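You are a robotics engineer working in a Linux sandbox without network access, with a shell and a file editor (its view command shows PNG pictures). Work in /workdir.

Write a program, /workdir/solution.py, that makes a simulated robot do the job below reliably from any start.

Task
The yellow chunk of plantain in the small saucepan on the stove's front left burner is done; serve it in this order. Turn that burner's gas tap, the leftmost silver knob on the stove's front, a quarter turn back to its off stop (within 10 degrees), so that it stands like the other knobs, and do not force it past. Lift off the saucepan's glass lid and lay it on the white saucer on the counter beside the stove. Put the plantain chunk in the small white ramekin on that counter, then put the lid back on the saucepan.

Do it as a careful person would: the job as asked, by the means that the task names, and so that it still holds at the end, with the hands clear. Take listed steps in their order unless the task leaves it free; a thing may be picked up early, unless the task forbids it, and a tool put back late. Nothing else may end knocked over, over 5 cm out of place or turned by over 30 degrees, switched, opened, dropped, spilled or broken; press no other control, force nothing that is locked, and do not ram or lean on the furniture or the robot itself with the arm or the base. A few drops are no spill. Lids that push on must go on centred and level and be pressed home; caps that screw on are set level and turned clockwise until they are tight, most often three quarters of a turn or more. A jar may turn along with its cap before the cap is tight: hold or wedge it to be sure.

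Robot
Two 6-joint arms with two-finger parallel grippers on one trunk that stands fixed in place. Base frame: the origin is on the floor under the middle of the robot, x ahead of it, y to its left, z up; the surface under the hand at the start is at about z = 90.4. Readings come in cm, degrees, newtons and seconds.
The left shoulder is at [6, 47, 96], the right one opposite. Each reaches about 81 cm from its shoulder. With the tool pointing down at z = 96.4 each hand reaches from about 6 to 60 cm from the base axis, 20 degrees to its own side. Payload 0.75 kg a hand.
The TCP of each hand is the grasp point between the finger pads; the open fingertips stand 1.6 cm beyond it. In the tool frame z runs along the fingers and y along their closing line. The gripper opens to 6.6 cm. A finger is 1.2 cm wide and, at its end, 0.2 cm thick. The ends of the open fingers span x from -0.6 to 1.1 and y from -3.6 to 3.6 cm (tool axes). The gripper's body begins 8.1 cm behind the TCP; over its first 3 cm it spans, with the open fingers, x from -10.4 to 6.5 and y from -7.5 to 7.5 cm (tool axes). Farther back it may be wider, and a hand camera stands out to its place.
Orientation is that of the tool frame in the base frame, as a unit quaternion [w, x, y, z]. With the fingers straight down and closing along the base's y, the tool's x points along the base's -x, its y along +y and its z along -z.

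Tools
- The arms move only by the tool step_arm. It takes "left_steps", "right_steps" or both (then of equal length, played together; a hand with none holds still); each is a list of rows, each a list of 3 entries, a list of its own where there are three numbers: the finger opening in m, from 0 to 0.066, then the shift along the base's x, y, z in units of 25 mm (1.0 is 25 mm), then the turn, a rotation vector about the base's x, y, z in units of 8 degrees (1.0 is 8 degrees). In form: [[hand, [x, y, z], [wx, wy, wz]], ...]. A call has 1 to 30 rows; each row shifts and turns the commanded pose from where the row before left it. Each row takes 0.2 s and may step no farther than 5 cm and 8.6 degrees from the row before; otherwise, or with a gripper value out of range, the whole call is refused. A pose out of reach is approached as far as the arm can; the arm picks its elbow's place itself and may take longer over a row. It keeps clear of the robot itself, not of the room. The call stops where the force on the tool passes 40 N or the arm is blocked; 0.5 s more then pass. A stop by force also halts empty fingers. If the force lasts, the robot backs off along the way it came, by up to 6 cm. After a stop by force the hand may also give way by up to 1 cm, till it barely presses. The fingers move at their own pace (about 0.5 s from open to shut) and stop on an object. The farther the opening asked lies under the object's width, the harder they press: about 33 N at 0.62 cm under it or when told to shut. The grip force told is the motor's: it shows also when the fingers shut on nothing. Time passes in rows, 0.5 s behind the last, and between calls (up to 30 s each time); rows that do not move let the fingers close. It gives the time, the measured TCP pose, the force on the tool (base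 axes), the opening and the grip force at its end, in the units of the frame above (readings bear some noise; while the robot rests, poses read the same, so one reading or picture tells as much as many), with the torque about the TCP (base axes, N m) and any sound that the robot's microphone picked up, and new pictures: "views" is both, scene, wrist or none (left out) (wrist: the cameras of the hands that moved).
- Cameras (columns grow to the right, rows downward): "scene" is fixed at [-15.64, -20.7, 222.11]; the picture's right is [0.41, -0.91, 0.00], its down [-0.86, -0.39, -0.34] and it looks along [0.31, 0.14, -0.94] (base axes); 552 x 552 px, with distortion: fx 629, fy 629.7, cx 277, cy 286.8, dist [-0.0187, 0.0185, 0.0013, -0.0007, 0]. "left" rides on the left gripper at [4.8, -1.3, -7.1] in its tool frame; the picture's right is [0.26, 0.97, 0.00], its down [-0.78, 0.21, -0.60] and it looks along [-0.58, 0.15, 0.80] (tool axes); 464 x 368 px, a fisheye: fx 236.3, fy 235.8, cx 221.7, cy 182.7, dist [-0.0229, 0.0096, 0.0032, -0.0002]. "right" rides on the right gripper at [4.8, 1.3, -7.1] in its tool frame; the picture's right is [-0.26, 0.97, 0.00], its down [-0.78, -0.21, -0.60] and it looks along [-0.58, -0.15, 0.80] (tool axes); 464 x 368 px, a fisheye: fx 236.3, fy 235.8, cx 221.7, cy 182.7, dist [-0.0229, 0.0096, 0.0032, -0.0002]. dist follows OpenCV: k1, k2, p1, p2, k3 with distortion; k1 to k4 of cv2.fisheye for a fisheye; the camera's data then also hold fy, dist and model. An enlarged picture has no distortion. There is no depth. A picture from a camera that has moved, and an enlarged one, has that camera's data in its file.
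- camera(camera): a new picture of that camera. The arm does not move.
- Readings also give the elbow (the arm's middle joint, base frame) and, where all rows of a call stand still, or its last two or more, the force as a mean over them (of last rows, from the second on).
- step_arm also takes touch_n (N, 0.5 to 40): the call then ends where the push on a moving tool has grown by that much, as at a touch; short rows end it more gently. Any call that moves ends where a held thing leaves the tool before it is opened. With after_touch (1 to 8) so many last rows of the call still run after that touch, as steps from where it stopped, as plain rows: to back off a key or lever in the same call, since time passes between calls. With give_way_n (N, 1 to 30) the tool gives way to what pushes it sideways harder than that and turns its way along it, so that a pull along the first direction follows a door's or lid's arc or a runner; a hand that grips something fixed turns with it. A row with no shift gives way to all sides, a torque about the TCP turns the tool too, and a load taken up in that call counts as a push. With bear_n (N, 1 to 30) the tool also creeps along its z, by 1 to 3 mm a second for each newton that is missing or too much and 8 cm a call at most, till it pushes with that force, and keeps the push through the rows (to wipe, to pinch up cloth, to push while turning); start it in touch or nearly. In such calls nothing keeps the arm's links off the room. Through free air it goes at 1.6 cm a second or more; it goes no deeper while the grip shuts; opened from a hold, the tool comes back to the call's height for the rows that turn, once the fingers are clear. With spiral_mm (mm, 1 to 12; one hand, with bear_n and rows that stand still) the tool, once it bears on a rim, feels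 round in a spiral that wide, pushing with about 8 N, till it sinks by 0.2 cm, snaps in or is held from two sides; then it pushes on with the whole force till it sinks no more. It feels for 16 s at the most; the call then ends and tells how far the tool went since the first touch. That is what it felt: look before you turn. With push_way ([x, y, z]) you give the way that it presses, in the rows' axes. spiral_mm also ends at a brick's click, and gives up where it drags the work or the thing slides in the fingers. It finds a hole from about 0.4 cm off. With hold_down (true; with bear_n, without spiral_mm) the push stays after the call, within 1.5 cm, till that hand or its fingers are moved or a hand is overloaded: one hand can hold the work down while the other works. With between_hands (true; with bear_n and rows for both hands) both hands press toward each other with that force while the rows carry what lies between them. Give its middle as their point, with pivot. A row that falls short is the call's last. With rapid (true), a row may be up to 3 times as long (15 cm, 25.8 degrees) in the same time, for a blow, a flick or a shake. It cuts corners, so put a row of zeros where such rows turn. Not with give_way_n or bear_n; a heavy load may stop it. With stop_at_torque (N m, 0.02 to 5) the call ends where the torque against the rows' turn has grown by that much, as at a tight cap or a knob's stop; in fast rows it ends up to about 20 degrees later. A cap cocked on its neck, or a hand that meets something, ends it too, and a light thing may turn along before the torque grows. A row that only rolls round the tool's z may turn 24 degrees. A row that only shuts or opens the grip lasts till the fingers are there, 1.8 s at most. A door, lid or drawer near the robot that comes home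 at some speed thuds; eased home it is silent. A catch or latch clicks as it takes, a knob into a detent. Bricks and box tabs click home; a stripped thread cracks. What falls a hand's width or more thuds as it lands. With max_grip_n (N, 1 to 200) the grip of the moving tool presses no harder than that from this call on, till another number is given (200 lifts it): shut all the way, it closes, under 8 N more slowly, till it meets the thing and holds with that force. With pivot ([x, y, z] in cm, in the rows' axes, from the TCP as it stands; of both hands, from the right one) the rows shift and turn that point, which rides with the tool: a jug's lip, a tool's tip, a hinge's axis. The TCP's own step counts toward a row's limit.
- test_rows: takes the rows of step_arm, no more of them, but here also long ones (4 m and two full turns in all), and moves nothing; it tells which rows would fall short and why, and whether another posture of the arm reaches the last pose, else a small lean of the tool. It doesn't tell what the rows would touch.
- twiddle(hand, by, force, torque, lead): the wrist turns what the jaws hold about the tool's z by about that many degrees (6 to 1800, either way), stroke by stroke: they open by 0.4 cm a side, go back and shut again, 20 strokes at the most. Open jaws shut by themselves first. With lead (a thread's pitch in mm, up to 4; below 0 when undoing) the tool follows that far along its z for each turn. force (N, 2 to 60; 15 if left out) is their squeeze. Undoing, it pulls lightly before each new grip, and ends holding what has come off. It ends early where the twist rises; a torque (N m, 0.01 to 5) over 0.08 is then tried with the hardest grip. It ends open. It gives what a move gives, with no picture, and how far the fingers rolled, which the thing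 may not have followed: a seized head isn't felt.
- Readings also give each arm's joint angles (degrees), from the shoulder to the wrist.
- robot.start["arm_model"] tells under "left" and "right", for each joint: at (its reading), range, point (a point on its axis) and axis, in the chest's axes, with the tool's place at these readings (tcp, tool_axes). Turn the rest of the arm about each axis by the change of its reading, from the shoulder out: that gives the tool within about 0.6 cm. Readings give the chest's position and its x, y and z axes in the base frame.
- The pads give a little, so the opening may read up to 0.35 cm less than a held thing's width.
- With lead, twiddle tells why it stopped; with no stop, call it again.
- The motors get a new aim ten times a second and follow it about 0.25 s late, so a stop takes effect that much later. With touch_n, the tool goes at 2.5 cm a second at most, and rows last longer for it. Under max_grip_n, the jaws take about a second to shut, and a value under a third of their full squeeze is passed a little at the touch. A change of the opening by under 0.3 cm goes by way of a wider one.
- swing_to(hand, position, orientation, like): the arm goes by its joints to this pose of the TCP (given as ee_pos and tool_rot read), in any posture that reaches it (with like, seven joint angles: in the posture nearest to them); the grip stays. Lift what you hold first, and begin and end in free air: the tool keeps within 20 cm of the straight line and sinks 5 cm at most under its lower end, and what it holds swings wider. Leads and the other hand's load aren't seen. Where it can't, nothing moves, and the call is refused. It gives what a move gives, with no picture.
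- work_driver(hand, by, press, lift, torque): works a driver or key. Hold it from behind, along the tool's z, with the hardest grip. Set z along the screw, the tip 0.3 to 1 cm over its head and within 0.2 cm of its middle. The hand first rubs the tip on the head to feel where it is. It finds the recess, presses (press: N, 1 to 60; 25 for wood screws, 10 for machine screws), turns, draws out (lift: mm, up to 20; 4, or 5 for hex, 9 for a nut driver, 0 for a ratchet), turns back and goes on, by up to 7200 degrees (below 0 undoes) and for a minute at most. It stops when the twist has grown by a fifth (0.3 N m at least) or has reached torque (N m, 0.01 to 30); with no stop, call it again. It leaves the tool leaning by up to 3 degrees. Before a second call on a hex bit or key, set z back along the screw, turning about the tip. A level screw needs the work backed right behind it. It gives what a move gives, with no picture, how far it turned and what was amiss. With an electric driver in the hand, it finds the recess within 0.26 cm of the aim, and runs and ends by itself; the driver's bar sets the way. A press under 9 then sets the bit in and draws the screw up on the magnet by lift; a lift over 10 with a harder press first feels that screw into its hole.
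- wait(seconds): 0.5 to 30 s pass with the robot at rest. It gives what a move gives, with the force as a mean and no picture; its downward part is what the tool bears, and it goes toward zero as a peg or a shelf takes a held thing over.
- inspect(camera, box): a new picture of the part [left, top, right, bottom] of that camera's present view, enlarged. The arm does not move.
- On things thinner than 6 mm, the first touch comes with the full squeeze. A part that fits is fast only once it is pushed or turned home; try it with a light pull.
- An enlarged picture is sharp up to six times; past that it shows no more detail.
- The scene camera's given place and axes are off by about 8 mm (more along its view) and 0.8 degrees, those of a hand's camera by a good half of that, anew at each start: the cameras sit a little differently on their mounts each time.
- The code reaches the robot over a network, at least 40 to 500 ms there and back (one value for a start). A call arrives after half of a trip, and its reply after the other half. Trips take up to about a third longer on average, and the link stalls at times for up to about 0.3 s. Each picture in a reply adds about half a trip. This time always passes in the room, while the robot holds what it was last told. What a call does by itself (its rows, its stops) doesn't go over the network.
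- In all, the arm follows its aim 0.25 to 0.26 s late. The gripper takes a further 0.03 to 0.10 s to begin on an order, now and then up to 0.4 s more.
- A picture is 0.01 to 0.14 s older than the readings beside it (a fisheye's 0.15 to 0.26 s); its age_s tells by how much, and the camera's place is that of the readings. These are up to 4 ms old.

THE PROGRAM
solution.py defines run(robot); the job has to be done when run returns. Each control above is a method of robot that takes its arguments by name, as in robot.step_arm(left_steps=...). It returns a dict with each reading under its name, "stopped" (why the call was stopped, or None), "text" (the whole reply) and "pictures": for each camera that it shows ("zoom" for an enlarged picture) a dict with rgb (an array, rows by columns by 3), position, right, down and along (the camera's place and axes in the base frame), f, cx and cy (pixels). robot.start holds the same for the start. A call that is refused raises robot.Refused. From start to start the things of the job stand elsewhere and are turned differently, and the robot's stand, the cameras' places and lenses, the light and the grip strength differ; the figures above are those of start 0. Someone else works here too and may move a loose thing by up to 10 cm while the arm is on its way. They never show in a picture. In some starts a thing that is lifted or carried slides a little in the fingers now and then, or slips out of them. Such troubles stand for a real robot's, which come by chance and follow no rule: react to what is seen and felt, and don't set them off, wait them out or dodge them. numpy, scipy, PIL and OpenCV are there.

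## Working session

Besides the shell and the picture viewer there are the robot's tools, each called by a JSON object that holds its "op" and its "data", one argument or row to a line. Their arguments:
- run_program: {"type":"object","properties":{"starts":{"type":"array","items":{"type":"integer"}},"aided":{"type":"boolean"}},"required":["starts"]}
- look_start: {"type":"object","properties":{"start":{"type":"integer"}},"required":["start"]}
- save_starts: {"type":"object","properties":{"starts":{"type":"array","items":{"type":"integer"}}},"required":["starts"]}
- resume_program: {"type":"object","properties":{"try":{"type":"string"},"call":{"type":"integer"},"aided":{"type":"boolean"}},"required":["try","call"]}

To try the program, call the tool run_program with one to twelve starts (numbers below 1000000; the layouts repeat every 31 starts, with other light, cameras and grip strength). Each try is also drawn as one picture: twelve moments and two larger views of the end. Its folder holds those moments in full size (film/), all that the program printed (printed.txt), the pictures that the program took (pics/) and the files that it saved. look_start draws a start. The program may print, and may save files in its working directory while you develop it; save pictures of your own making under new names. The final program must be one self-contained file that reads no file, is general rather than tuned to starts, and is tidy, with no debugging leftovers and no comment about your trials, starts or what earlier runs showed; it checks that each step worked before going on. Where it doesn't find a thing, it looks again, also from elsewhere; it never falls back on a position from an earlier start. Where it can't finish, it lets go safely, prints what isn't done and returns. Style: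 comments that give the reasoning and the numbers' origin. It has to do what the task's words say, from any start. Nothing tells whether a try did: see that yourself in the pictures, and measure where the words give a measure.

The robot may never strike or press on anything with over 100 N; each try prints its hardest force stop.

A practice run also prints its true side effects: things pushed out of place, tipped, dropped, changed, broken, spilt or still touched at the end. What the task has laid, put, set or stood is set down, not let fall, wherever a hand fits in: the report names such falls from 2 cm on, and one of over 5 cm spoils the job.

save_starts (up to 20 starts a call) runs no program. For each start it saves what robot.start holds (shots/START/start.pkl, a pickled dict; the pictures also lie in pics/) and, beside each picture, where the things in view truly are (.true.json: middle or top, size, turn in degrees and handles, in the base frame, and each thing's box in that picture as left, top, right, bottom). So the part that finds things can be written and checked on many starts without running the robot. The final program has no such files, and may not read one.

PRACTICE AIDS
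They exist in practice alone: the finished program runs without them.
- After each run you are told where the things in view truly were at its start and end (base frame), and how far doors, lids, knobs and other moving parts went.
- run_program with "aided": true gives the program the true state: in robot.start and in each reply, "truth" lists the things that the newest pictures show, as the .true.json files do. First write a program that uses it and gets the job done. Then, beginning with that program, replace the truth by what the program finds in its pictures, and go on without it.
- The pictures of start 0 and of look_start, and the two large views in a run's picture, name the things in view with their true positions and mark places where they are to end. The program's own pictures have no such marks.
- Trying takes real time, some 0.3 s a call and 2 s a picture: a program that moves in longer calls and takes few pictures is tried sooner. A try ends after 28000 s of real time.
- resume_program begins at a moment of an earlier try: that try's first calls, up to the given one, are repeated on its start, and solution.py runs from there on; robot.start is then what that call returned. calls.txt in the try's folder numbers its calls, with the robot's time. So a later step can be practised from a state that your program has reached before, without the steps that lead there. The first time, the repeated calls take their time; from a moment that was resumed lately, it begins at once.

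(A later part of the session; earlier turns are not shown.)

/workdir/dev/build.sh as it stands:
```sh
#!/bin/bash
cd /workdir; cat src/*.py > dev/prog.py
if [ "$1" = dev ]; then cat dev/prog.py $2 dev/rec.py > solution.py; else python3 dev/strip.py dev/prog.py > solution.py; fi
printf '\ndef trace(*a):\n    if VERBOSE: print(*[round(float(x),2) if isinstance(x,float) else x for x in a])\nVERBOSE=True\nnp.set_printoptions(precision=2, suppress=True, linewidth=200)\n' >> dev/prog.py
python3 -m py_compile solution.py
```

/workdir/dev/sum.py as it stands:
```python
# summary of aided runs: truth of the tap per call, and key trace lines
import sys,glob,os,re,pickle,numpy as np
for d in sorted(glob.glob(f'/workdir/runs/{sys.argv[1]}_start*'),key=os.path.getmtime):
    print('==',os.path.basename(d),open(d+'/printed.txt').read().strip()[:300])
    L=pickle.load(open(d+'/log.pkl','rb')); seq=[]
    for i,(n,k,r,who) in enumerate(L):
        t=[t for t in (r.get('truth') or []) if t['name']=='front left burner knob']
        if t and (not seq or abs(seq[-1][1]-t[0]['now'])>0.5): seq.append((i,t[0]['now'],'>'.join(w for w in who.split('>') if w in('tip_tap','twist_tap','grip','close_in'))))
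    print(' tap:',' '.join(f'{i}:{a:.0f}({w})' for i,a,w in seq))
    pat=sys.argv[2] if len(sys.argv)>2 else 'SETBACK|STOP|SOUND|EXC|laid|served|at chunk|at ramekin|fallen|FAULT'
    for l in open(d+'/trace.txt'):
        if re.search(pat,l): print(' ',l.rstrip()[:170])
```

{"op": "run_program", "data": {
  "starts": [1016,139,1010,130,153,126,25,120,132],
  "aided": true
}}

```text
start 1016: the program ran to its end; ended at 70 s after 40 calls; force stops 0; side effects: none; picture: runs/038_start1016/film.png
truly, at the start (base frame, cm): front left burner knob middle [33.1, -32.4, 85.4], turned to 90.0 degrees (shut 0.0, open 160.0); saucepan lid middle [48.5, -35.8, 103.0], turned -90.0 degrees; saucer middle [61.9, -11.1, 90.9], turned -128.0 degrees; fried plantain chunk middle [48.5, -35.8, 95.3], turned -90.0 degrees; ramekin middle [42.9, -7.3, 92.5], turned -57.0 degrees; saucepan middle [46.1, -41.7, 97.5], turned -112.0 degrees; back left burner knob middle [33.1, -39.9, 85.4], turned to 0.0 degrees (shut 0.0, open 160.0); oven knob middle [33.1, -50.0, 85.4], turned to 0.0 degrees (shut 0.0, open 210.0); stew pot lid middle [52.5, -64.0, 104.3], turned -90.0 degrees; spark button middle [33.5, -26.0, 85.1], slid to -0.0 (shut 0.0, open 0.4); back right burner knob middle [33.1, -59.8, 85.4], turned to 0.0 degrees (shut 0.0, open 160.0); stew pot middle [52.5, -64.0, 97.7], turned -30.0 degrees; front right burner knob middle [33.1, -67.6, 85.4], turned to 0.0 degrees (shut 0.0, open 160.0); tall pot lid middle [73.5, -36.8, 108.0], turned -90.0 degrees
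truly, at the end (base frame, cm): front left burner knob middle [33.1, -32.4, 85.4], turned to -0.0 degrees (shut 0.0, open 160.0); saucepan lid middle [48.5, -35.8, 103.0], turned -90.0 degrees; saucer middle [61.9, -11.1, 90.9], turned -128.0 degrees; fried plantain chunk middle [48.5, -35.8, 95.3], turned -90.0 degrees; ramekin middle [42.9, -7.3, 92.5], turned -57.0 degrees; saucepan middle [46.1, -41.7, 97.5], turned -112.0 degrees; back left burner knob middle [33.1, -39.9, 85.4], turned to 0.0 degrees (shut 0.0, open 160.0); spark button middle [33.5, -26.0, 85.1], slid to -0.0 (shut 0.0, open 0.4); oven knob middle [33.1, -50.0, 85.4], turned to 0.0 degrees (shut 0.0, open 210.0); back right burner knob middle [33.1, -59.8, 85.4], turned to 0.0 degrees (shut 0.0, open 160.0); stew pot lid middle [52.5, -64.0, 104.3], turned -90.0 degrees
truly, parts that move: front left burner knob turns from 0 (shut) to 160 (open) degrees: 90 at the start, -0 to 90 on the way, -0 at the end; back left burner knob turns from 0 (shut) to 160 (open) degrees: 0 at the start, 0 to 0 on the way, 0 at the end; oven knob turns from 0 (shut) to 210 (open) degrees: 0 at the start, 0 to 0 on the way, 0 at the end; spark button slides from 0 (shut) to 4 (open) mm: -0 at the start, -0 to -0 on the way, -0 at the end; back right burner knob turns from 0 (shut) to 160 (open) degrees: 0 at the start, 0 to 0 on the way, 0 at the end; front right burner knob turns from 0 (shut) to 160 (open) degrees: 0 at the start, 0 to 0 on the way, 0 at the end; oven door turns from 0 (shut) to 88 (open) degrees: -0 at the start, -0 to -0 on the way, -0 at the end

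start 139: the program ran to its end; ended at 62 s after 40 calls; force stops 0; side effects: none; picture: runs/038_start139/film.png
truly, at the start (base frame, cm): front left burner knob middle [33.1, -32.4, 85.4], turned to 90.0 degrees (shut 0.0, open 160.0); saucepan lid middle [48.5, -35.8, 103.0], turned -90.0 degrees; saucer middle [57.1, -6.1, 90.9], turned 65.0 degrees; fried plantain chunk middle [48.5, -35.8, 95.3], turned -90.0 degrees; ramekin middle [40.2, -7.5, 92.5], turned -67.0 degrees; saucepan middle [46.1, -41.7, 97.5], turned -112.0 degrees; spark button middle [33.5, -26.0, 85.1], slid to -0.0 (shut 0.0, open 0.4); back left burner knob middle [33.1, -39.9, 85.4], turned to 0.0 degrees (shut 0.0, open 160.0); oven knob middle [33.1, -50.0, 85.4], turned to 0.0 degrees (shut 0.0, open 210.0); back right burner knob middle [33.1, -59.8, 85.4], turned to 0.0 degrees (shut 0.0, open 160.0); stew pot lid middle [52.5, -64.0, 104.3], turned -90.0 degrees
truly, at the end (base frame, cm): front left burner knob middle [33.1, -32.4, 85.4], turned to -0.0 degrees (shut 0.0, open 160.0); saucepan lid middle [48.5, -35.8, 103.0], turned -90.0 degrees; saucer middle [57.1, -6.1, 90.9], turned 65.0 degrees; fried plantain chunk middle [48.5, -35.8, 95.3], turned -90.0 degrees; ramekin middle [40.2, -7.5, 92.5], turned -67.0 degrees; spark button middle [33.5, -26.0, 85.1], slid to -0.0 (shut 0.0, open 0.4); saucepan middle [46.1, -41.7, 97.5], turned -112.0 degrees; back left burner knob middle [33.1, -39.9, 85.4], turned to 0.0 degrees (shut 0.0, open 160.0); oven knob middle [33.1, -50.0, 85.4], turned to 0.0 degrees (shut 0.0, open 210.0); back right burner knob middle [33.1, -59.8, 85.4], turned to 0.0 degrees (shut 0.0, open 160.0); stew pot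 lid middle [52.5, -64.0, 104.3], turned -90.0 degrees
truly, parts that move: front left burner knob turns from 0 (shut) to 160 (open) degrees: 90 at the start, -0 to 90 on the way, -0 at the end; spark button slides from 0 (shut) to 4 (open) mm: -0 at the start, -0 to -0 on the way, -0 at the end; back left burner knob turns from 0 (shut) to 160 (open) degrees: 0 at the start, 0 to 0 on the way, 0 at the end; oven knob turns from 0 (shut) to 210 (open) degrees: 0 at the start, 0 to 0 on the way, 0 at the end; back right burner knob turns from 0 (shut) to 160 (open) degrees: 0 at the start, 0 to 0 on the way, 0 at the end; front right burner knob turns from 0 (shut) to 160 (open) degrees: 0 at the start, 0 to 0 on the way, 0 at the end; oven door turns from 0 (shut) to 88 (open) degrees: -0 at the start, -0 to -0 on the way, -0 at the end

start 1010: the program ran to its end; ended at 59 s after 40 calls; force stops 0; side effects: none; picture: runs/038_start1010/film.png
truly, at the start (base frame, cm): front left burner knob middle [38.1, -17.4, 85.4], turned to 90.0 degrees (shut 0.0, open 160.0); saucepan lid middle [53.5, -20.8, 103.0], turned -90.0 degrees; saucer middle [60.6, 14.4, 90.9], turned 88.0 degrees; fried plantain chunk middle [53.5, -20.8, 95.3], turned -90.0 degrees; ramekin middle [45.4, 2.1, 92.5], turned 93.0 degrees; saucepan middle [51.1, -26.7, 97.5], turned -112.0 degrees; back left burner knob middle [38.1, -24.9, 85.4], turned to 0.0 degrees (shut 0.0, open 160.0); spark button middle [38.5, -11.0, 85.1], slid to -0.0 (shut 0.0, open 0.4); oven knob middle [38.1, -35.0, 85.4], turned to 0.0 degrees (shut 0.0, open 210.0); gas valve middle [30.0, -60.8, 116.8], turned to -0.0 degrees (shut 0.0, open 90.0); back right burner knob middle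 [38.1, -44.8, 85.4], turned to 0.0 degrees (shut 0.0, open 160.0); stew pot lid middle [57.5, -49.0, 104.3], turned -90.0 degrees
truly, at the end (base frame, cm): front left burner knob middle [38.1, -17.4, 85.4], turned to -0.0 degrees (shut 0.0, open 160.0); saucepan lid middle [53.5, -20.8, 103.0], turned -90.0 degrees; saucer middle [60.6, 14.4, 90.9], turned 88.0 degrees; fried plantain chunk middle [53.5, -20.8, 95.3], turned -90.0 degrees; ramekin middle [45.4, 2.1, 92.5], turned 93.0 degrees; saucepan middle [51.1, -26.7, 97.5], turned -112.0 degrees; back left burner knob middle [38.1, -24.9, 85.4], turned to 0.0 degrees (shut 0.0, open 160.0); spark button middle [38.5, -11.0, 85.1], slid to -0.0 (shut 0.0, open 0.4); oven knob middle [38.1, -35.0, 85.4], turned to 0.0 degrees (shut 0.0, open 210.0); back right burner knob middle [38.1, -44.8, 85.4], turned to 0.0 degrees (shut 0.0, open 160.0); gas valve middle [30.0, -60.8, 116.8], turned to -0.0 degrees (shut 0.0, open 90.0); stew pot lid middle [57.5, -49.0, 104.3], turned -90.0 degrees
truly, parts that move: front left burner knob turns from 0 (shut) to 160 (open) degrees: 90 at the start, -0 to 90 on the way, -0 at the end; back left burner knob turns from 0 (shut) to 160 (open) degrees: 0 at the start, 0 to 0 on the way, 0 at the end; spark button slides from 0 (shut) to 4 (open) mm: -0 at the start, -0 to -0 on the way, -0 at the end; oven knob turns from 0 (shut) to 210 (open) degrees: 0 at the start, 0 to 0 on the way, 0 at the end; gas valve turns from 0 (shut) to 90 (open) degrees: -0 at the start, -0 to -0 on the way, -0 at the end; back right burner knob turns from 0 (shut) to 160 (open) degrees: 0 at the start, 0 to 0 on the way, 0 at the end; front right burner knob turns from 0 (shut) to 160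 (open) degrees: 0 at the start, 0 to 0 on the way, 0 at the end; oven door turns from 0 (shut) to 88 (open) degrees: -0 at the start, -0 to -0 on the way, -0 at the end

start 130: the program ran to its end; ended at 50 s after 38 calls; force stops 0; side effects: none; picture: runs/038_start130/film.png
truly, at the start (base frame, cm): front left burner knob middle [33.1, -22.4, 85.4], turned to 90.0 degrees (shut 0.0, open 160.0); saucepan lid middle [48.5, -25.8, 103.0], turned -90.0 degrees; saucer middle [60.8, 9.2, 90.9], turned 21.0 degrees; fried plantain chunk middle [48.5, -25.8, 95.3], turned -90.0 degrees; ramekin middle [42.1, -2.3, 92.5], turned 177.0 degrees; saucepan middle [46.1, -31.7, 97.5], turned -112.0 degrees; spark button middle [33.5, -16.0, 85.1], slid to -0.0 (shut 0.0, open 0.4); back left burner knob middle [33.1, -29.9, 85.4], turned to 0.0 degrees (shut 0.0, open 160.0); oven knob middle [33.1, -40.0, 85.4], turned to 0.0 degrees (shut 0.0, open 210.0); back right burner knob middle [33.1, -49.8, 85.4], turned to 0.0 degrees (shut 0.0, open 160.0); stew pot lid middle [52.5, -54.0, 104.3], turned -90.0 degrees
truly, at the end (base frame, cm): front left burner knob middle [33.1, -22.4, 85.4], turned to -0.0 degrees (shut 0.0, open 160.0); saucepan lid middle [48.5, -25.8, 103.0], turned -90.0 degrees; saucer middle [60.8, 9.2, 90.9], turned 21.0 degrees; fried plantain chunk middle [48.5, -25.8, 95.3], turned -90.0 degrees; ramekin middle [42.1, -2.3, 92.5], turned 177.0 degrees; saucepan middle [46.1, -31.7, 97.5], turned -112.0 degrees; back left burner knob middle [33.1, -29.9, 85.4], turned to 0.0 degrees (shut 0.0, open 160.0); spark button middle [33.5, -16.0, 85.1], slid to -0.0 (shut 0.0, open 0.4); oven knob middle [33.1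, -40.0, 85.4], turned to 0.0 degrees (shut 0.0, open 210.0); back right burner knob middle [33.1, -49.8, 85.4], turned to 0.0 degrees (shut 0.0, open 160.0); stew pot lid middle [52.5, -54.0, 104.3], turned -90.0 degrees
truly, parts that move: front left burner knob turns from 0 (shut) to 160 (open) degrees: 90 at the start, -0 to 90 on the way, -0 at the end; spark button slides from 0 (shut) to 4 (open) mm: -0 at the start, -0 to -0 on the way, -0 at the end; back left burner knob turns from 0 (shut) to 160 (open) degrees: 0 at the start, 0 to 0 on the way, 0 at the end; oven knob turns from 0 (shut) to 210 (open) degrees: 0 at the start, 0 to 0 on the way, 0 at the end; back right burner knob turns from 0 (shut) to 160 (open) degrees: 0 at the start, 0 to 0 on the way, 0 at the end; front right burner knob turns from 0 (shut) to 160 (open) degrees: 0 at the start, 0 to 0 on the way, 0 at the end; oven door turns from 0 (shut) to 88 (open) degrees: -0 at the start, -0 to -0 on the way, -0 at the end

start 153: the program ran to its end; ended at 48 s after 39 calls; force stops 0; side effects: none; picture: runs/038_start153/film.png
truly, at the start (base frame, cm): front left burner knob middle [38.1, -17.4, 85.4], turned to 90.0 degrees (shut 0.0, open 160.0); saucepan lid middle [53.5, -20.8, 103.0], turned -90.0 degrees; saucer middle [61.5, 13.1, 90.9], turned 75.0 degrees; fried plantain chunk middle [53.5, -20.8, 95.3], turned -90.0 degrees; ramekin middle [46.3, 6.8, 92.5], turned -95.0 degrees; saucepan middle [51.1, -26.7, 97.5], turned -112.0 degrees; back left burner knob middle [38.1, -24.9, 85.4], turned to 0.0 degrees (shut 0.0, open 160.0); spark button middle [38.5, -11.0, 85.1], slid to -0.0 (shut 0.0, open 0.4); oven knob middle [38.1, -35.0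, 85.4], turned to 0.0 degrees (shut 0.0, open 210.0); gas valve middle [30.0, -60.8, 116.8], turned to -0.0 degrees (shut 0.0, open 90.0); back right burner knob middle [38.1, -44.8, 85.4], turned to 0.0 degrees (shut 0.0, open 160.0); stew pot lid middle [57.5, -49.0, 104.3], turned -90.0 degrees
truly, at the end (base frame, cm): front left burner knob middle [38.1, -17.4, 85.4], turned to -0.0 degrees (shut 0.0, open 160.0); saucepan lid middle [53.5, -20.8, 103.0], turned -90.0 degrees; saucer middle [61.5, 13.1, 90.9], turned 75.0 degrees; fried plantain chunk middle [53.5, -20.8, 95.3], turned -90.0 degrees; ramekin middle [46.3, 6.8, 92.5], turned -95.0 degrees; saucepan middle [51.1, -26.7, 97.5], turned -112.0 degrees; back left burner knob middle [38.1, -24.9, 85.4], turned to 0.0 degrees (shut 0.0, open 160.0); spark button middle [38.5, -11.0, 85.1], slid to -0.0 (shut 0.0, open 0.4); oven knob middle [38.1, -35.0, 85.4], turned to 0.0 degrees (shut 0.0, open 210.0); back right burner knob middle [38.1, -44.8, 85.4], turned to 0.0 degrees (shut 0.0, open 160.0); gas valve middle [30.0, -60.8, 116.8], turned to -0.0 degrees (shut 0.0, open 90.0); stew pot lid middle [57.5, -49.0, 104.3], turned -90.0 degrees
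truly, parts that move: front left burner knob turns from 0 (shut) to 160 (open) degrees: 90 at the start, -0 to 90 on the way, -0 at the end; back left burner knob turns from 0 (shut) to 160 (open) degrees: 0 at the start, 0 to 0 on the way, 0 at the end; spark button slides from 0 (shut) to 4 (open) mm: -0 at the start, -0 to -0 on the way, -0 at the end; oven knob turns from 0 (shut) to 210 (open) degrees: 0 at the start, 0 to 0 on the way, 0 at the end; gas valve turns from 0 (shut) to 90 (open) degrees: -0 at the start, -0 to -0 on the way, -0 at the end; back right burner knob turns from 0 (shut) to 160 (open) degrees: 0 at the start, 0 to 0 on the way, 0 at the end; front right burner knob turns from 0 (shut) to 160 (open) degrees: 0 at the start, 0 to 0 on the way, 0 at the end; oven door turns from 0 (shut) to 88 (open) degrees: -0 at the start, -0 to -0 on the way, -0 at the end

start 126: the program ran to its end; ended at 57 s after 39 calls; force stops 0; side effects: none; picture: runs/038_start126/film.png
truly, at the start (base frame, cm): front left burner knob middle [28.1, -17.4, 85.4], turned to 90.0 degrees (shut 0.0, open 160.0); saucepan lid middle [43.5, -20.8, 103.0], turned -90.0 degrees; saucer middle [52.6, 11.2, 90.9], turned -111.0 degrees; fried plantain chunk middle [43.5, -20.8, 95.3], turned -90.0 degrees; ramekin middle [33.9, 5.6, 92.5], turned 96.0 degrees; saucepan middle [41.1, -26.7, 97.5], turned -112.0 degrees; stew pot lid middle [47.5, -49.0, 104.3], turned -90.0 degrees; back left burner knob middle [28.1, -24.9, 85.4], turned to 0.0 degrees (shut 0.0, open 160.0); oven knob middle [28.1, -35.0, 85.4], turned to 0.0 degrees (shut 0.0, open 210.0); stew pot middle [47.5, -49.0, 97.7], turned -30.0 degrees; back right burner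 knob middle [28.1, -44.8, 85.4], turned to 0.0 degrees (shut 0.0, open 160.0); spark button middle [28.5, -11.0, 85.1], slid to -0.0 (shut 0.0, open 0.4); front right burner knob middle [28.1, -52.6, 85.4], turned to 0.0 degrees (shut 0.0, open 160.0); tall pot lid middle [68.5, -21.8, 108.0], turned -90.0 degrees; tall pot middle [68.5, -21.8, 99.6], turned -70.0 degrees
truly, at the end (base frame, cm): front left burner knob middle [28.1, -17.4, 85.4], turned to -0.0 degrees (shut 0.0, open 160.0); saucepan lid middle [43.5, -20.8, 103.0], turned -90.0 degrees; saucer middle [52.6, 11.2, 90.9], turned -111.0 degrees; fried plantain chunk middle [43.5, -20.8, 95.3], turned -90.0 degrees; ramekin middle [33.9, 5.6, 92.5], turned 96.0 degrees; saucepan middle [41.1, -26.7, 97.5], turned -112.0 degrees; back left burner knob middle [28.1, -24.9, 85.4], turned to 0.0 degrees (shut 0.0, open 160.0); spark button middle [28.5, -11.0, 85.1], slid to -0.0 (shut 0.0, open 0.4); oven knob middle [28.1, -35.0, 85.4], turned to 0.0 degrees (shut 0.0, open 210.0); back right burner knob middle [28.1, -44.8, 85.4], turned to 0.0 degrees (shut 0.0, open 160.0); stew pot lid middle [47.5, -49.0, 104.3], turned -90.0 degrees
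truly, parts that move: front left burner knob turns from 0 (shut) to 160 (open) degrees: 90 at the start, -0 to 90 on the way, -0 at the end; back left burner knob turns from 0 (shut) to 160 (open) degrees: 0 at the start, 0 to 0 on the way, 0 at the end; oven knob turns from 0 (shut) to 210 (open) degrees: 0 at the start, 0 to 0 on the way, 0 at the end; back right burner knob turns from 0 (shut) to 160 (open) degrees: 0 at the start, 0 to 0 on the way, 0 at the end; spark button slides from 0 (shut) to 4 (open) mm: -0 at the start, -0 to -0 on the way, -0 at the end; front right burner knob turns from 0 (shut) to 160 (open) degrees: 0 at the start, 0 to 0 on the way, 0 at the end; oven door turns from 0 (shut) to 88 (open) degrees: -0 at the start, -0 to -0 on the way, -0 at the end

start 25: the program ran to its end; ended at 56 s after 42 calls; force stops 0; side effects: none; picture: runs/038_start25/film.png
truly, at the start (base frame, cm): front left burner knob middle [28.1, -17.4, 85.4], turned to 90.0 degrees (shut 0.0, open 160.0); saucepan lid middle [43.5, -20.8, 103.0], turned -90.0 degrees; saucer middle [54.8, 8.3, 90.9], turned 71.0 degrees; fried plantain chunk middle [43.5, -20.8, 95.3], turned -90.0 degrees; ramekin middle [35.0, 7.7, 92.5], turned -124.0 degrees; saucepan middle [41.1, -26.7, 97.5], turned -112.0 degrees; back left burner knob middle [28.1, -24.9, 85.4], turned to 0.0 degrees (shut 0.0, open 160.0); spark button middle [28.5, -11.0, 85.1], slid to -0.0 (shut 0.0, open 0.4); oven knob middle [28.1, -35.0, 85.4], turned to 0.0 degrees (shut 0.0, open 210.0); stew pot lid middle [47.5, -49.0, 104.3], turned -90.0 degrees; stew pot middle [47.5, -49.0, 97.7], turned -30.0 degrees; back right burner knob middle [28.1, -44.8,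 85.4], turned to 0.0 degrees (shut 0.0, open 160.0); tall pot lid middle [68.5, -21.8, 108.0], turned -90.0 degrees; tall pot middle [68.5, -21.8, 99.6], turned -70.0 degrees; front right burner knob middle [28.1, -52.6, 85.4], turned to 0.0 degrees (shut 0.0, open 160.0)
truly, at the end (base frame, cm): front left burner knob middle [28.1, -17.4, 85.4], turned to -0.0 degrees (shut 0.0, open 160.0); saucepan lid middle [43.5, -20.8, 103.0], turned -90.0 degrees; saucer middle [54.8, 8.3, 90.9], turned 71.0 degrees; fried plantain chunk middle [43.5, -20.8, 95.3], turned -90.0 degrees; ramekin middle [35.0, 7.7, 92.5], turned -124.0 degrees; spark button middle [28.5, -11.0, 85.1], slid to -0.0 (shut 0.0, open 0.4); saucepan middle [41.1, -26.7, 97.5], turned -112.0 degrees; back left burner knob middle [28.1, -24.9, 85.4], turned to 0.0 degrees (shut 0.0, open 160.0); oven knob middle [28.1, -35.0, 85.4], turned to 0.0 degrees (shut 0.0, open 210.0); back right burner knob middle [28.1, -44.8, 85.4], turned to 0.0 degrees (shut 0.0, open 160.0); stew pot lid middle [47.5, -49.0, 104.3], turned -90.0 degrees
truly, parts that move: front left burner knob turns from 0 (shut) to 160 (open) degrees: 90 at the start, -0 to 90 on the way, -0 at the end; back left burner knob turns from 0 (shut) to 160 (open) degrees: 0 at the start, 0 to 0 on the way, 0 at the end; spark button slides from 0 (shut) to 4 (open) mm: -0 at the start, -0 to -0 on the way, -0 at the end; oven knob turns from 0 (shut) to 210 (open) degrees: 0 at the start, 0 to 0 on the way, 0 at the end; back right burner knob turns from 0 (shut) to 160 (open) degrees: 0 at the start, 0 to 0 on the way, 0 at the end; front right burner knob turns from 0 (shut) to 160 (open) degrees: 0 at the start, 0 to 0 on the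 way, 0 at the end; oven door turns from 0 (shut) to 88 (open) degrees: -0 at the start, -0 to -0 on the way, -0 at the end

start 120: the program ran to its end; ended at 72 s after 40 calls; force stops 0; side effects: none; picture: runs/038_start120/film.png
truly, at the start (base frame, cm): front left burner knob middle [28.1, -17.4, 85.4], turned to 90.0 degrees (shut 0.0, open 160.0); saucepan lid middle [43.5, -20.8, 103.0], turned -90.0 degrees; saucer middle [54.4, 6.1, 90.9], turned 176.0 degrees; fried plantain chunk middle [43.5, -20.8, 95.3], turned -90.0 degrees; ramekin middle [34.7, 2.5, 92.5], turned -5.0 degrees; saucepan middle [41.1, -26.7, 97.5], turned -112.0 degrees; stew pot lid middle [47.5, -49.0, 104.3], turned -90.0 degrees; gas valve middle [20.0, -60.8, 116.8], turned to -0.0 degrees (shut 0.0, open 90.0); oven knob middle [28.1, -35.0, 85.4], turned to 0.0 degrees (shut 0.0, open 210.0); back left burner knob middle [28.1, -24.9, 85.4], turned to 0.0 degrees (shut 0.0, open 160.0); stew pot middle [47.5, -49.0, 97.7], turned -30.0 degrees; back right burner knob middle [28.1, -44.8, 85.4], turned to 0.0 degrees (shut 0.0, open 160.0); spark button middle [28.5, -11.0, 85.1], slid to -0.0 (shut 0.0, open 0.4); front right burner knob middle [28.1, -52.6, 85.4], turned to 0.0 degrees (shut 0.0, open 160.0); tall pot lid middle [68.5, -21.8, 108.0], turned -90.0 degrees; tall pot middle [68.5, -21.8, 99.6], turned -70.0 degrees
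truly, at the end (base frame, cm): front left burner knob middle [28.1, -17.4, 85.4], turned to -0.0 degrees (shut 0.0, open 160.0); saucepan lid middle [43.5, -20.8, 103.0], turned -90.0 degrees; saucer middle [54.4, 6.1, 90.9], turned 176.0 degrees; fried plantain chunk middle [43.5, -20.8, 95.3], turned -90.0 degrees; ramekin middle [34.7, 2.5, 92.5], turned -5.0 degrees; saucepan middle [41.1, -26.7, 97.5], turned -112.0 degrees; back left burner knob middle [28.1, -24.9, 85.4], turned to 0.0 degrees (shut 0.0, open 160.0); spark button middle [28.5, -11.0, 85.1], slid to -0.0 (shut 0.0, open 0.4); oven knob middle [28.1, -35.0, 85.4], turned to 0.0 degrees (shut 0.0, open 210.0); back right burner knob middle [28.1, -44.8, 85.4], turned to 0.0 degrees (shut 0.0, open 160.0); gas valve middle [20.0, -60.8, 116.8], turned to -0.0 degrees (shut 0.0, open 90.0); stew pot lid middle [47.5, -49.0, 104.3], turned -90.0 degrees
truly, parts that move: front left burner knob turns from 0 (shut) to 160 (open) degrees: 90 at the start, -0 to 90 on the way, -0 at the end; gas valve turns from 0 (shut) to 90 (open) degrees: -0 at the start, -0 to -0 on the way, -0 at the end; oven knob turns from 0 (shut) to 210 (open) degrees: 0 at the start, 0 to 0 on the way, 0 at the end; back left burner knob turns from 0 (shut) to 160 (open) degrees: 0 at the start, 0 to 0 on the way, 0 at the end; back right burner knob turns from 0 (shut) to 160 (open) degrees: 0 at the start, 0 to 0 on the way, 0 at the end; spark button slides from 0 (shut) to 4 (open) mm: -0 at the start, -0 to -0 on the way, -0 at the end; front right burner knob turns from 0 (shut) to 160 (open) degrees: 0 at the start, 0 to 0 on the way, 0 at the end; oven door turns from 0 (shut) to 88 (open) degrees: -0 at the start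, -0 to -0 on the way, -0 at the end

start 132: the program ran to its end; ended at 60 s after 37 calls; force stops 0; side effects: none; picture: runs/038_start132/film.png
truly, at the start (base frame, cm): front left burner knob middle [28.1, -27.4, 85.4], turned to 90.0 degrees (shut 0.0, open 160.0); saucepan lid middle [43.5, -30.8, 103.0], turned -90.0 degrees; saucer middle [57.8, -5.7, 90.9], turned -93.0 degrees; fried plantain chunk middle [43.5, -30.8, 95.3], turned -90.0 degrees; ramekin middle [39.4, -4.7, 92.5], turned 174.0 degrees; stew pot lid middle [47.5, -59.0, 104.3], turned -90.0 degrees; saucepan middle [41.1, -36.7, 97.5], turned -112.0 degrees; stew pot middle [47.5, -59.0, 97.7], turned -30.0 degrees; gas valve middle [20.0, -70.8, 116.8], turned to -0.0 degrees (shut 0.0, open 90.0); oven knob middle [28.1, -45.0, 85.4], turned to 0.0 degrees (shut 0.0, open 210.0); back right burner knob middle [28.1, -54.8, 85.4], turned to 0.0 degrees (shut 0.0, open 160.0); back left burner knob middle [28.1, -34.9, 85.4], turned to 0.0 degrees (shut 0.0, open 160.0); front right burner knob middle [28.1, -62.6, 85.4], turned to 0.0 degrees (shut 0.0, open 160.0); tall pot lid middle [68.5, -31.8, 108.0], turned -90.0 degrees; spark button middle [28.5, -21.0, 85.1], slid to -0.0 (shut 0.0, open 0.4); tall pot middle [68.5, -31.8, 99.6], turned -70.0 degrees
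truly, at the end (base frame, cm): front left burner knob middle [28.1, -27.4, 85.4], turned to -0.0 degrees (shut 0.0, open 160.0); saucepan lid middle [43.5, -30.8, 103.0], turned -90.0 degrees; saucer middle [57.8, -5.7, 90.9], turned -93.0 degrees; fried plantain chunk middle [43.5, -30.8, 95.3], turned -90.0 degrees; ramekin middle [39.4, -4.7, 92.5], turned 174.0 degrees; saucepan middle [41.1, -36.7, 97.5], turned -112.0 degrees; spark button middle [28.5, -21.0, 85.1], slid to -0.0 (shut 0.0, open 0.4); back left burner knob middle [28.1, -34.9, 85.4], turned to 0.0 degrees (shut 0.0, open 160.0); oven knob middle [28.1, -45.0, 85.4], turned to 0.0 degrees (shut 0.0, open 210.0); back right burner knob middle [28.1, -54.8, 85.4], turned to 0.0 degrees (shut 0.0, open 160.0); stew pot lid middle [47.5, -59.0, 104.3], turned -90.0 degrees; gas valve middle [20.0, -70.8, 116.8], turned to -0.0 degrees (shut 0.0, open 90.0)
truly, parts that move: front left burner knob turns from 0 (shut) to 160 (open) degrees: 90 at the start, -0 to 90 on the way, -0 at the end; gas valve turns from 0 (shut) to 90 (open) degrees: -0 at the start, -0 to -0 on the way, -0 at the end; oven knob turns from 0 (shut) to 210 (open) degrees: 0 at the start, 0 to 0 on the way, 0 at the end; back right burner knob turns from 0 (shut) to 160 (open) degrees: 0 at the start, 0 to 0 on the way, 0 at the end; back left burner knob turns from 0 (shut) to 160 (open) degrees: 0 at the start, 0 to 0 on the way, 0 at the end; front right burner knob turns from 0 (shut) to 160 (open) degrees: 0 at the start, 0 to 0 on the way, 0 at the end; spark button slides from 0 (shut) to 4 (open) mm: -0 at the start, -0 to -0 on the way, -0 at the end; oven door turns from 0 (shut) to 88 (open) degrees: -0 at the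 start, -0 to -0 on the way, -0 at the end
```

```bash
cd /workdir && python3 dev/sum.py 038; python3 dev/t27.py 038 | sort -u | cut -c1-150; dev/build.sh; diff dev/final_a.py solution.py
```

```text
== 038_start130 
 tap: 0:90() 16:15(tip_tap) 30:-0(twist_tap)
== 038_start25 
 tap: 0:90() 19:33(tip_tap) 34:-0(twist_tap)
== 038_start126 
 tap: 0:90() 16:29(tip_tap) 17:28(tip_tap) 30:29(twist_tap>grip) 31:-0(twist_tap)
== 038_start120 
 tap: 0:90() 16:20(tip_tap) 31:19(twist_tap>grip) 32:-0(twist_tap)
== 038_start153 
 tap: 0:90() 16:24(tip_tap) 31:-0(twist_tap)
== 038_start1010 
 tap: 0:90() 16:15(tip_tap) 32:-0(twist_tap)
== 038_start132 
 tap: 0:90() 15:40(tip_tap) 16:38(tip_tap) 28:35(twist_tap>grip) 29:-0(twist_tap)
== 038_start139 
 tap: 0:90() 16:46(tip_tap) 17:44(tip_tap) 31:35(twist_tap>grip) 32:-0(twist_tap)
== 038_start1016 
 tap: 0:90() 18:15(tip_tap) 31:14(twist_tap>grip) 32:-0(twist_tap)
038_start1010  [ 1.97 -1.54  1.52] [ 1.78 -1.07 -0.27]  15 [ -8.00 -10.00   3.00] [ 0.00  1.00  6.00] 
038_start1016  [ 1.94 -1.26  1.71] [ 1.78 -0.93 -0.33]  14 [-8.00 -4.00  3.00] [ 3.00  0.00  7.00] 
038_start120   [ 2.07 -1.53  1.53] [ 2.00 -1.11 -0.48]  19 [-2.00 -3.00  6.00] [ 0.00  2.00  7.00] 
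038_start126   [ 2.00 -1.63  1.38] [ 1.95 -1.21 -0.31]  28 [-4.00 -7.00  4.00] [ 0.00 -0.00  7.00] 
038_start130   [ 2.11 -1.51  1.51] [ 1.73 -1.03  0.00]  15 [-7.00 -8.00  3.00] [-0.00 -1.00 12.00] 
038_start132   [ 1.90 -1.39  1.50] [ 2.00 -1.51 -0.59]  40 [-2.00  4.00  7.00] [ 2.00  2.00  7.00] 
038_start139   [ 2.13 -1.64  1.26] [ 1.75 -1.07  0.01]  45 [ -6.00 -10.00  -2.00] [ 2.00 -0.00  7.00] 
038_start153   [ 2.06 -1.56  1.52] [ 1.84 -1.11 -0.18]  23 [-7.00 -9.00  4.00] [ 2.00  3.00  6.00] 
038_start25    [ 2.10 -1.31  1.64] [ 2.00 -1.41 -0.55]  33 [-2.00  1.00  6.00] [ 1.00  4.00  6.00] 
9 mean [ 2.03 -1.49  1.51  1.87 -1.16 -0.30 25.83] sd [  0.08   0.13   0.12   0.11   0.17   0.21  10.78]
angle>50 []
dF mean [ 6.23  6.06  3.70] max [ 11.00  12.50   9.70] min [ 2.10 -2.10 -0.40]
stops []
729c729
<     tips = rot([90 - angle, 0, 0]) @ [BAR_DEPTH, -1.4, 1.6]   # 0.7 clear of the bar, 0.7 in from its end
---
>     tips = rot([90 - angle, 0, 0]) @ [BAR_DEPTH + 0.2, -1.4, 1.6]   # 0.7 clear of the bar, 0.7 in from its end
733,734c733,735
<         stroke = tap_pose(pivot, [BAR_DEPTH - 0.1, -1.3, -0.7])[0] - arm.pos
<         arm.shift(stroke, pace=0.3)
---
>         # Aimed a little outward, since the soft joints let the fingertips drift up to 0.6 toward the skirt.
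>         # The tap and the joints' friction take 14 N at most; more means that a fingertip has caught.
>         arm.shift(tap_pose(pivot, [BAR_DEPTH + 0.4, -1.3, -0.7])[0] - arm.pos, pace=0.3, touch_n=20)
```

```bash
cd /workdir && cp solution.py dev/final_b.py && md5sum solution.py && awk 'length>120' solution.py | wc -l && grep -c -E "trace|pickle|open\(" solution.py; ls runs | grep -E "start(1017|1019|1020|1022|1023|1025|1026|1028|1029|1030)$"
```

```text
6619e3aa031c151c2710782fd2106931  solution.py
0
0
```

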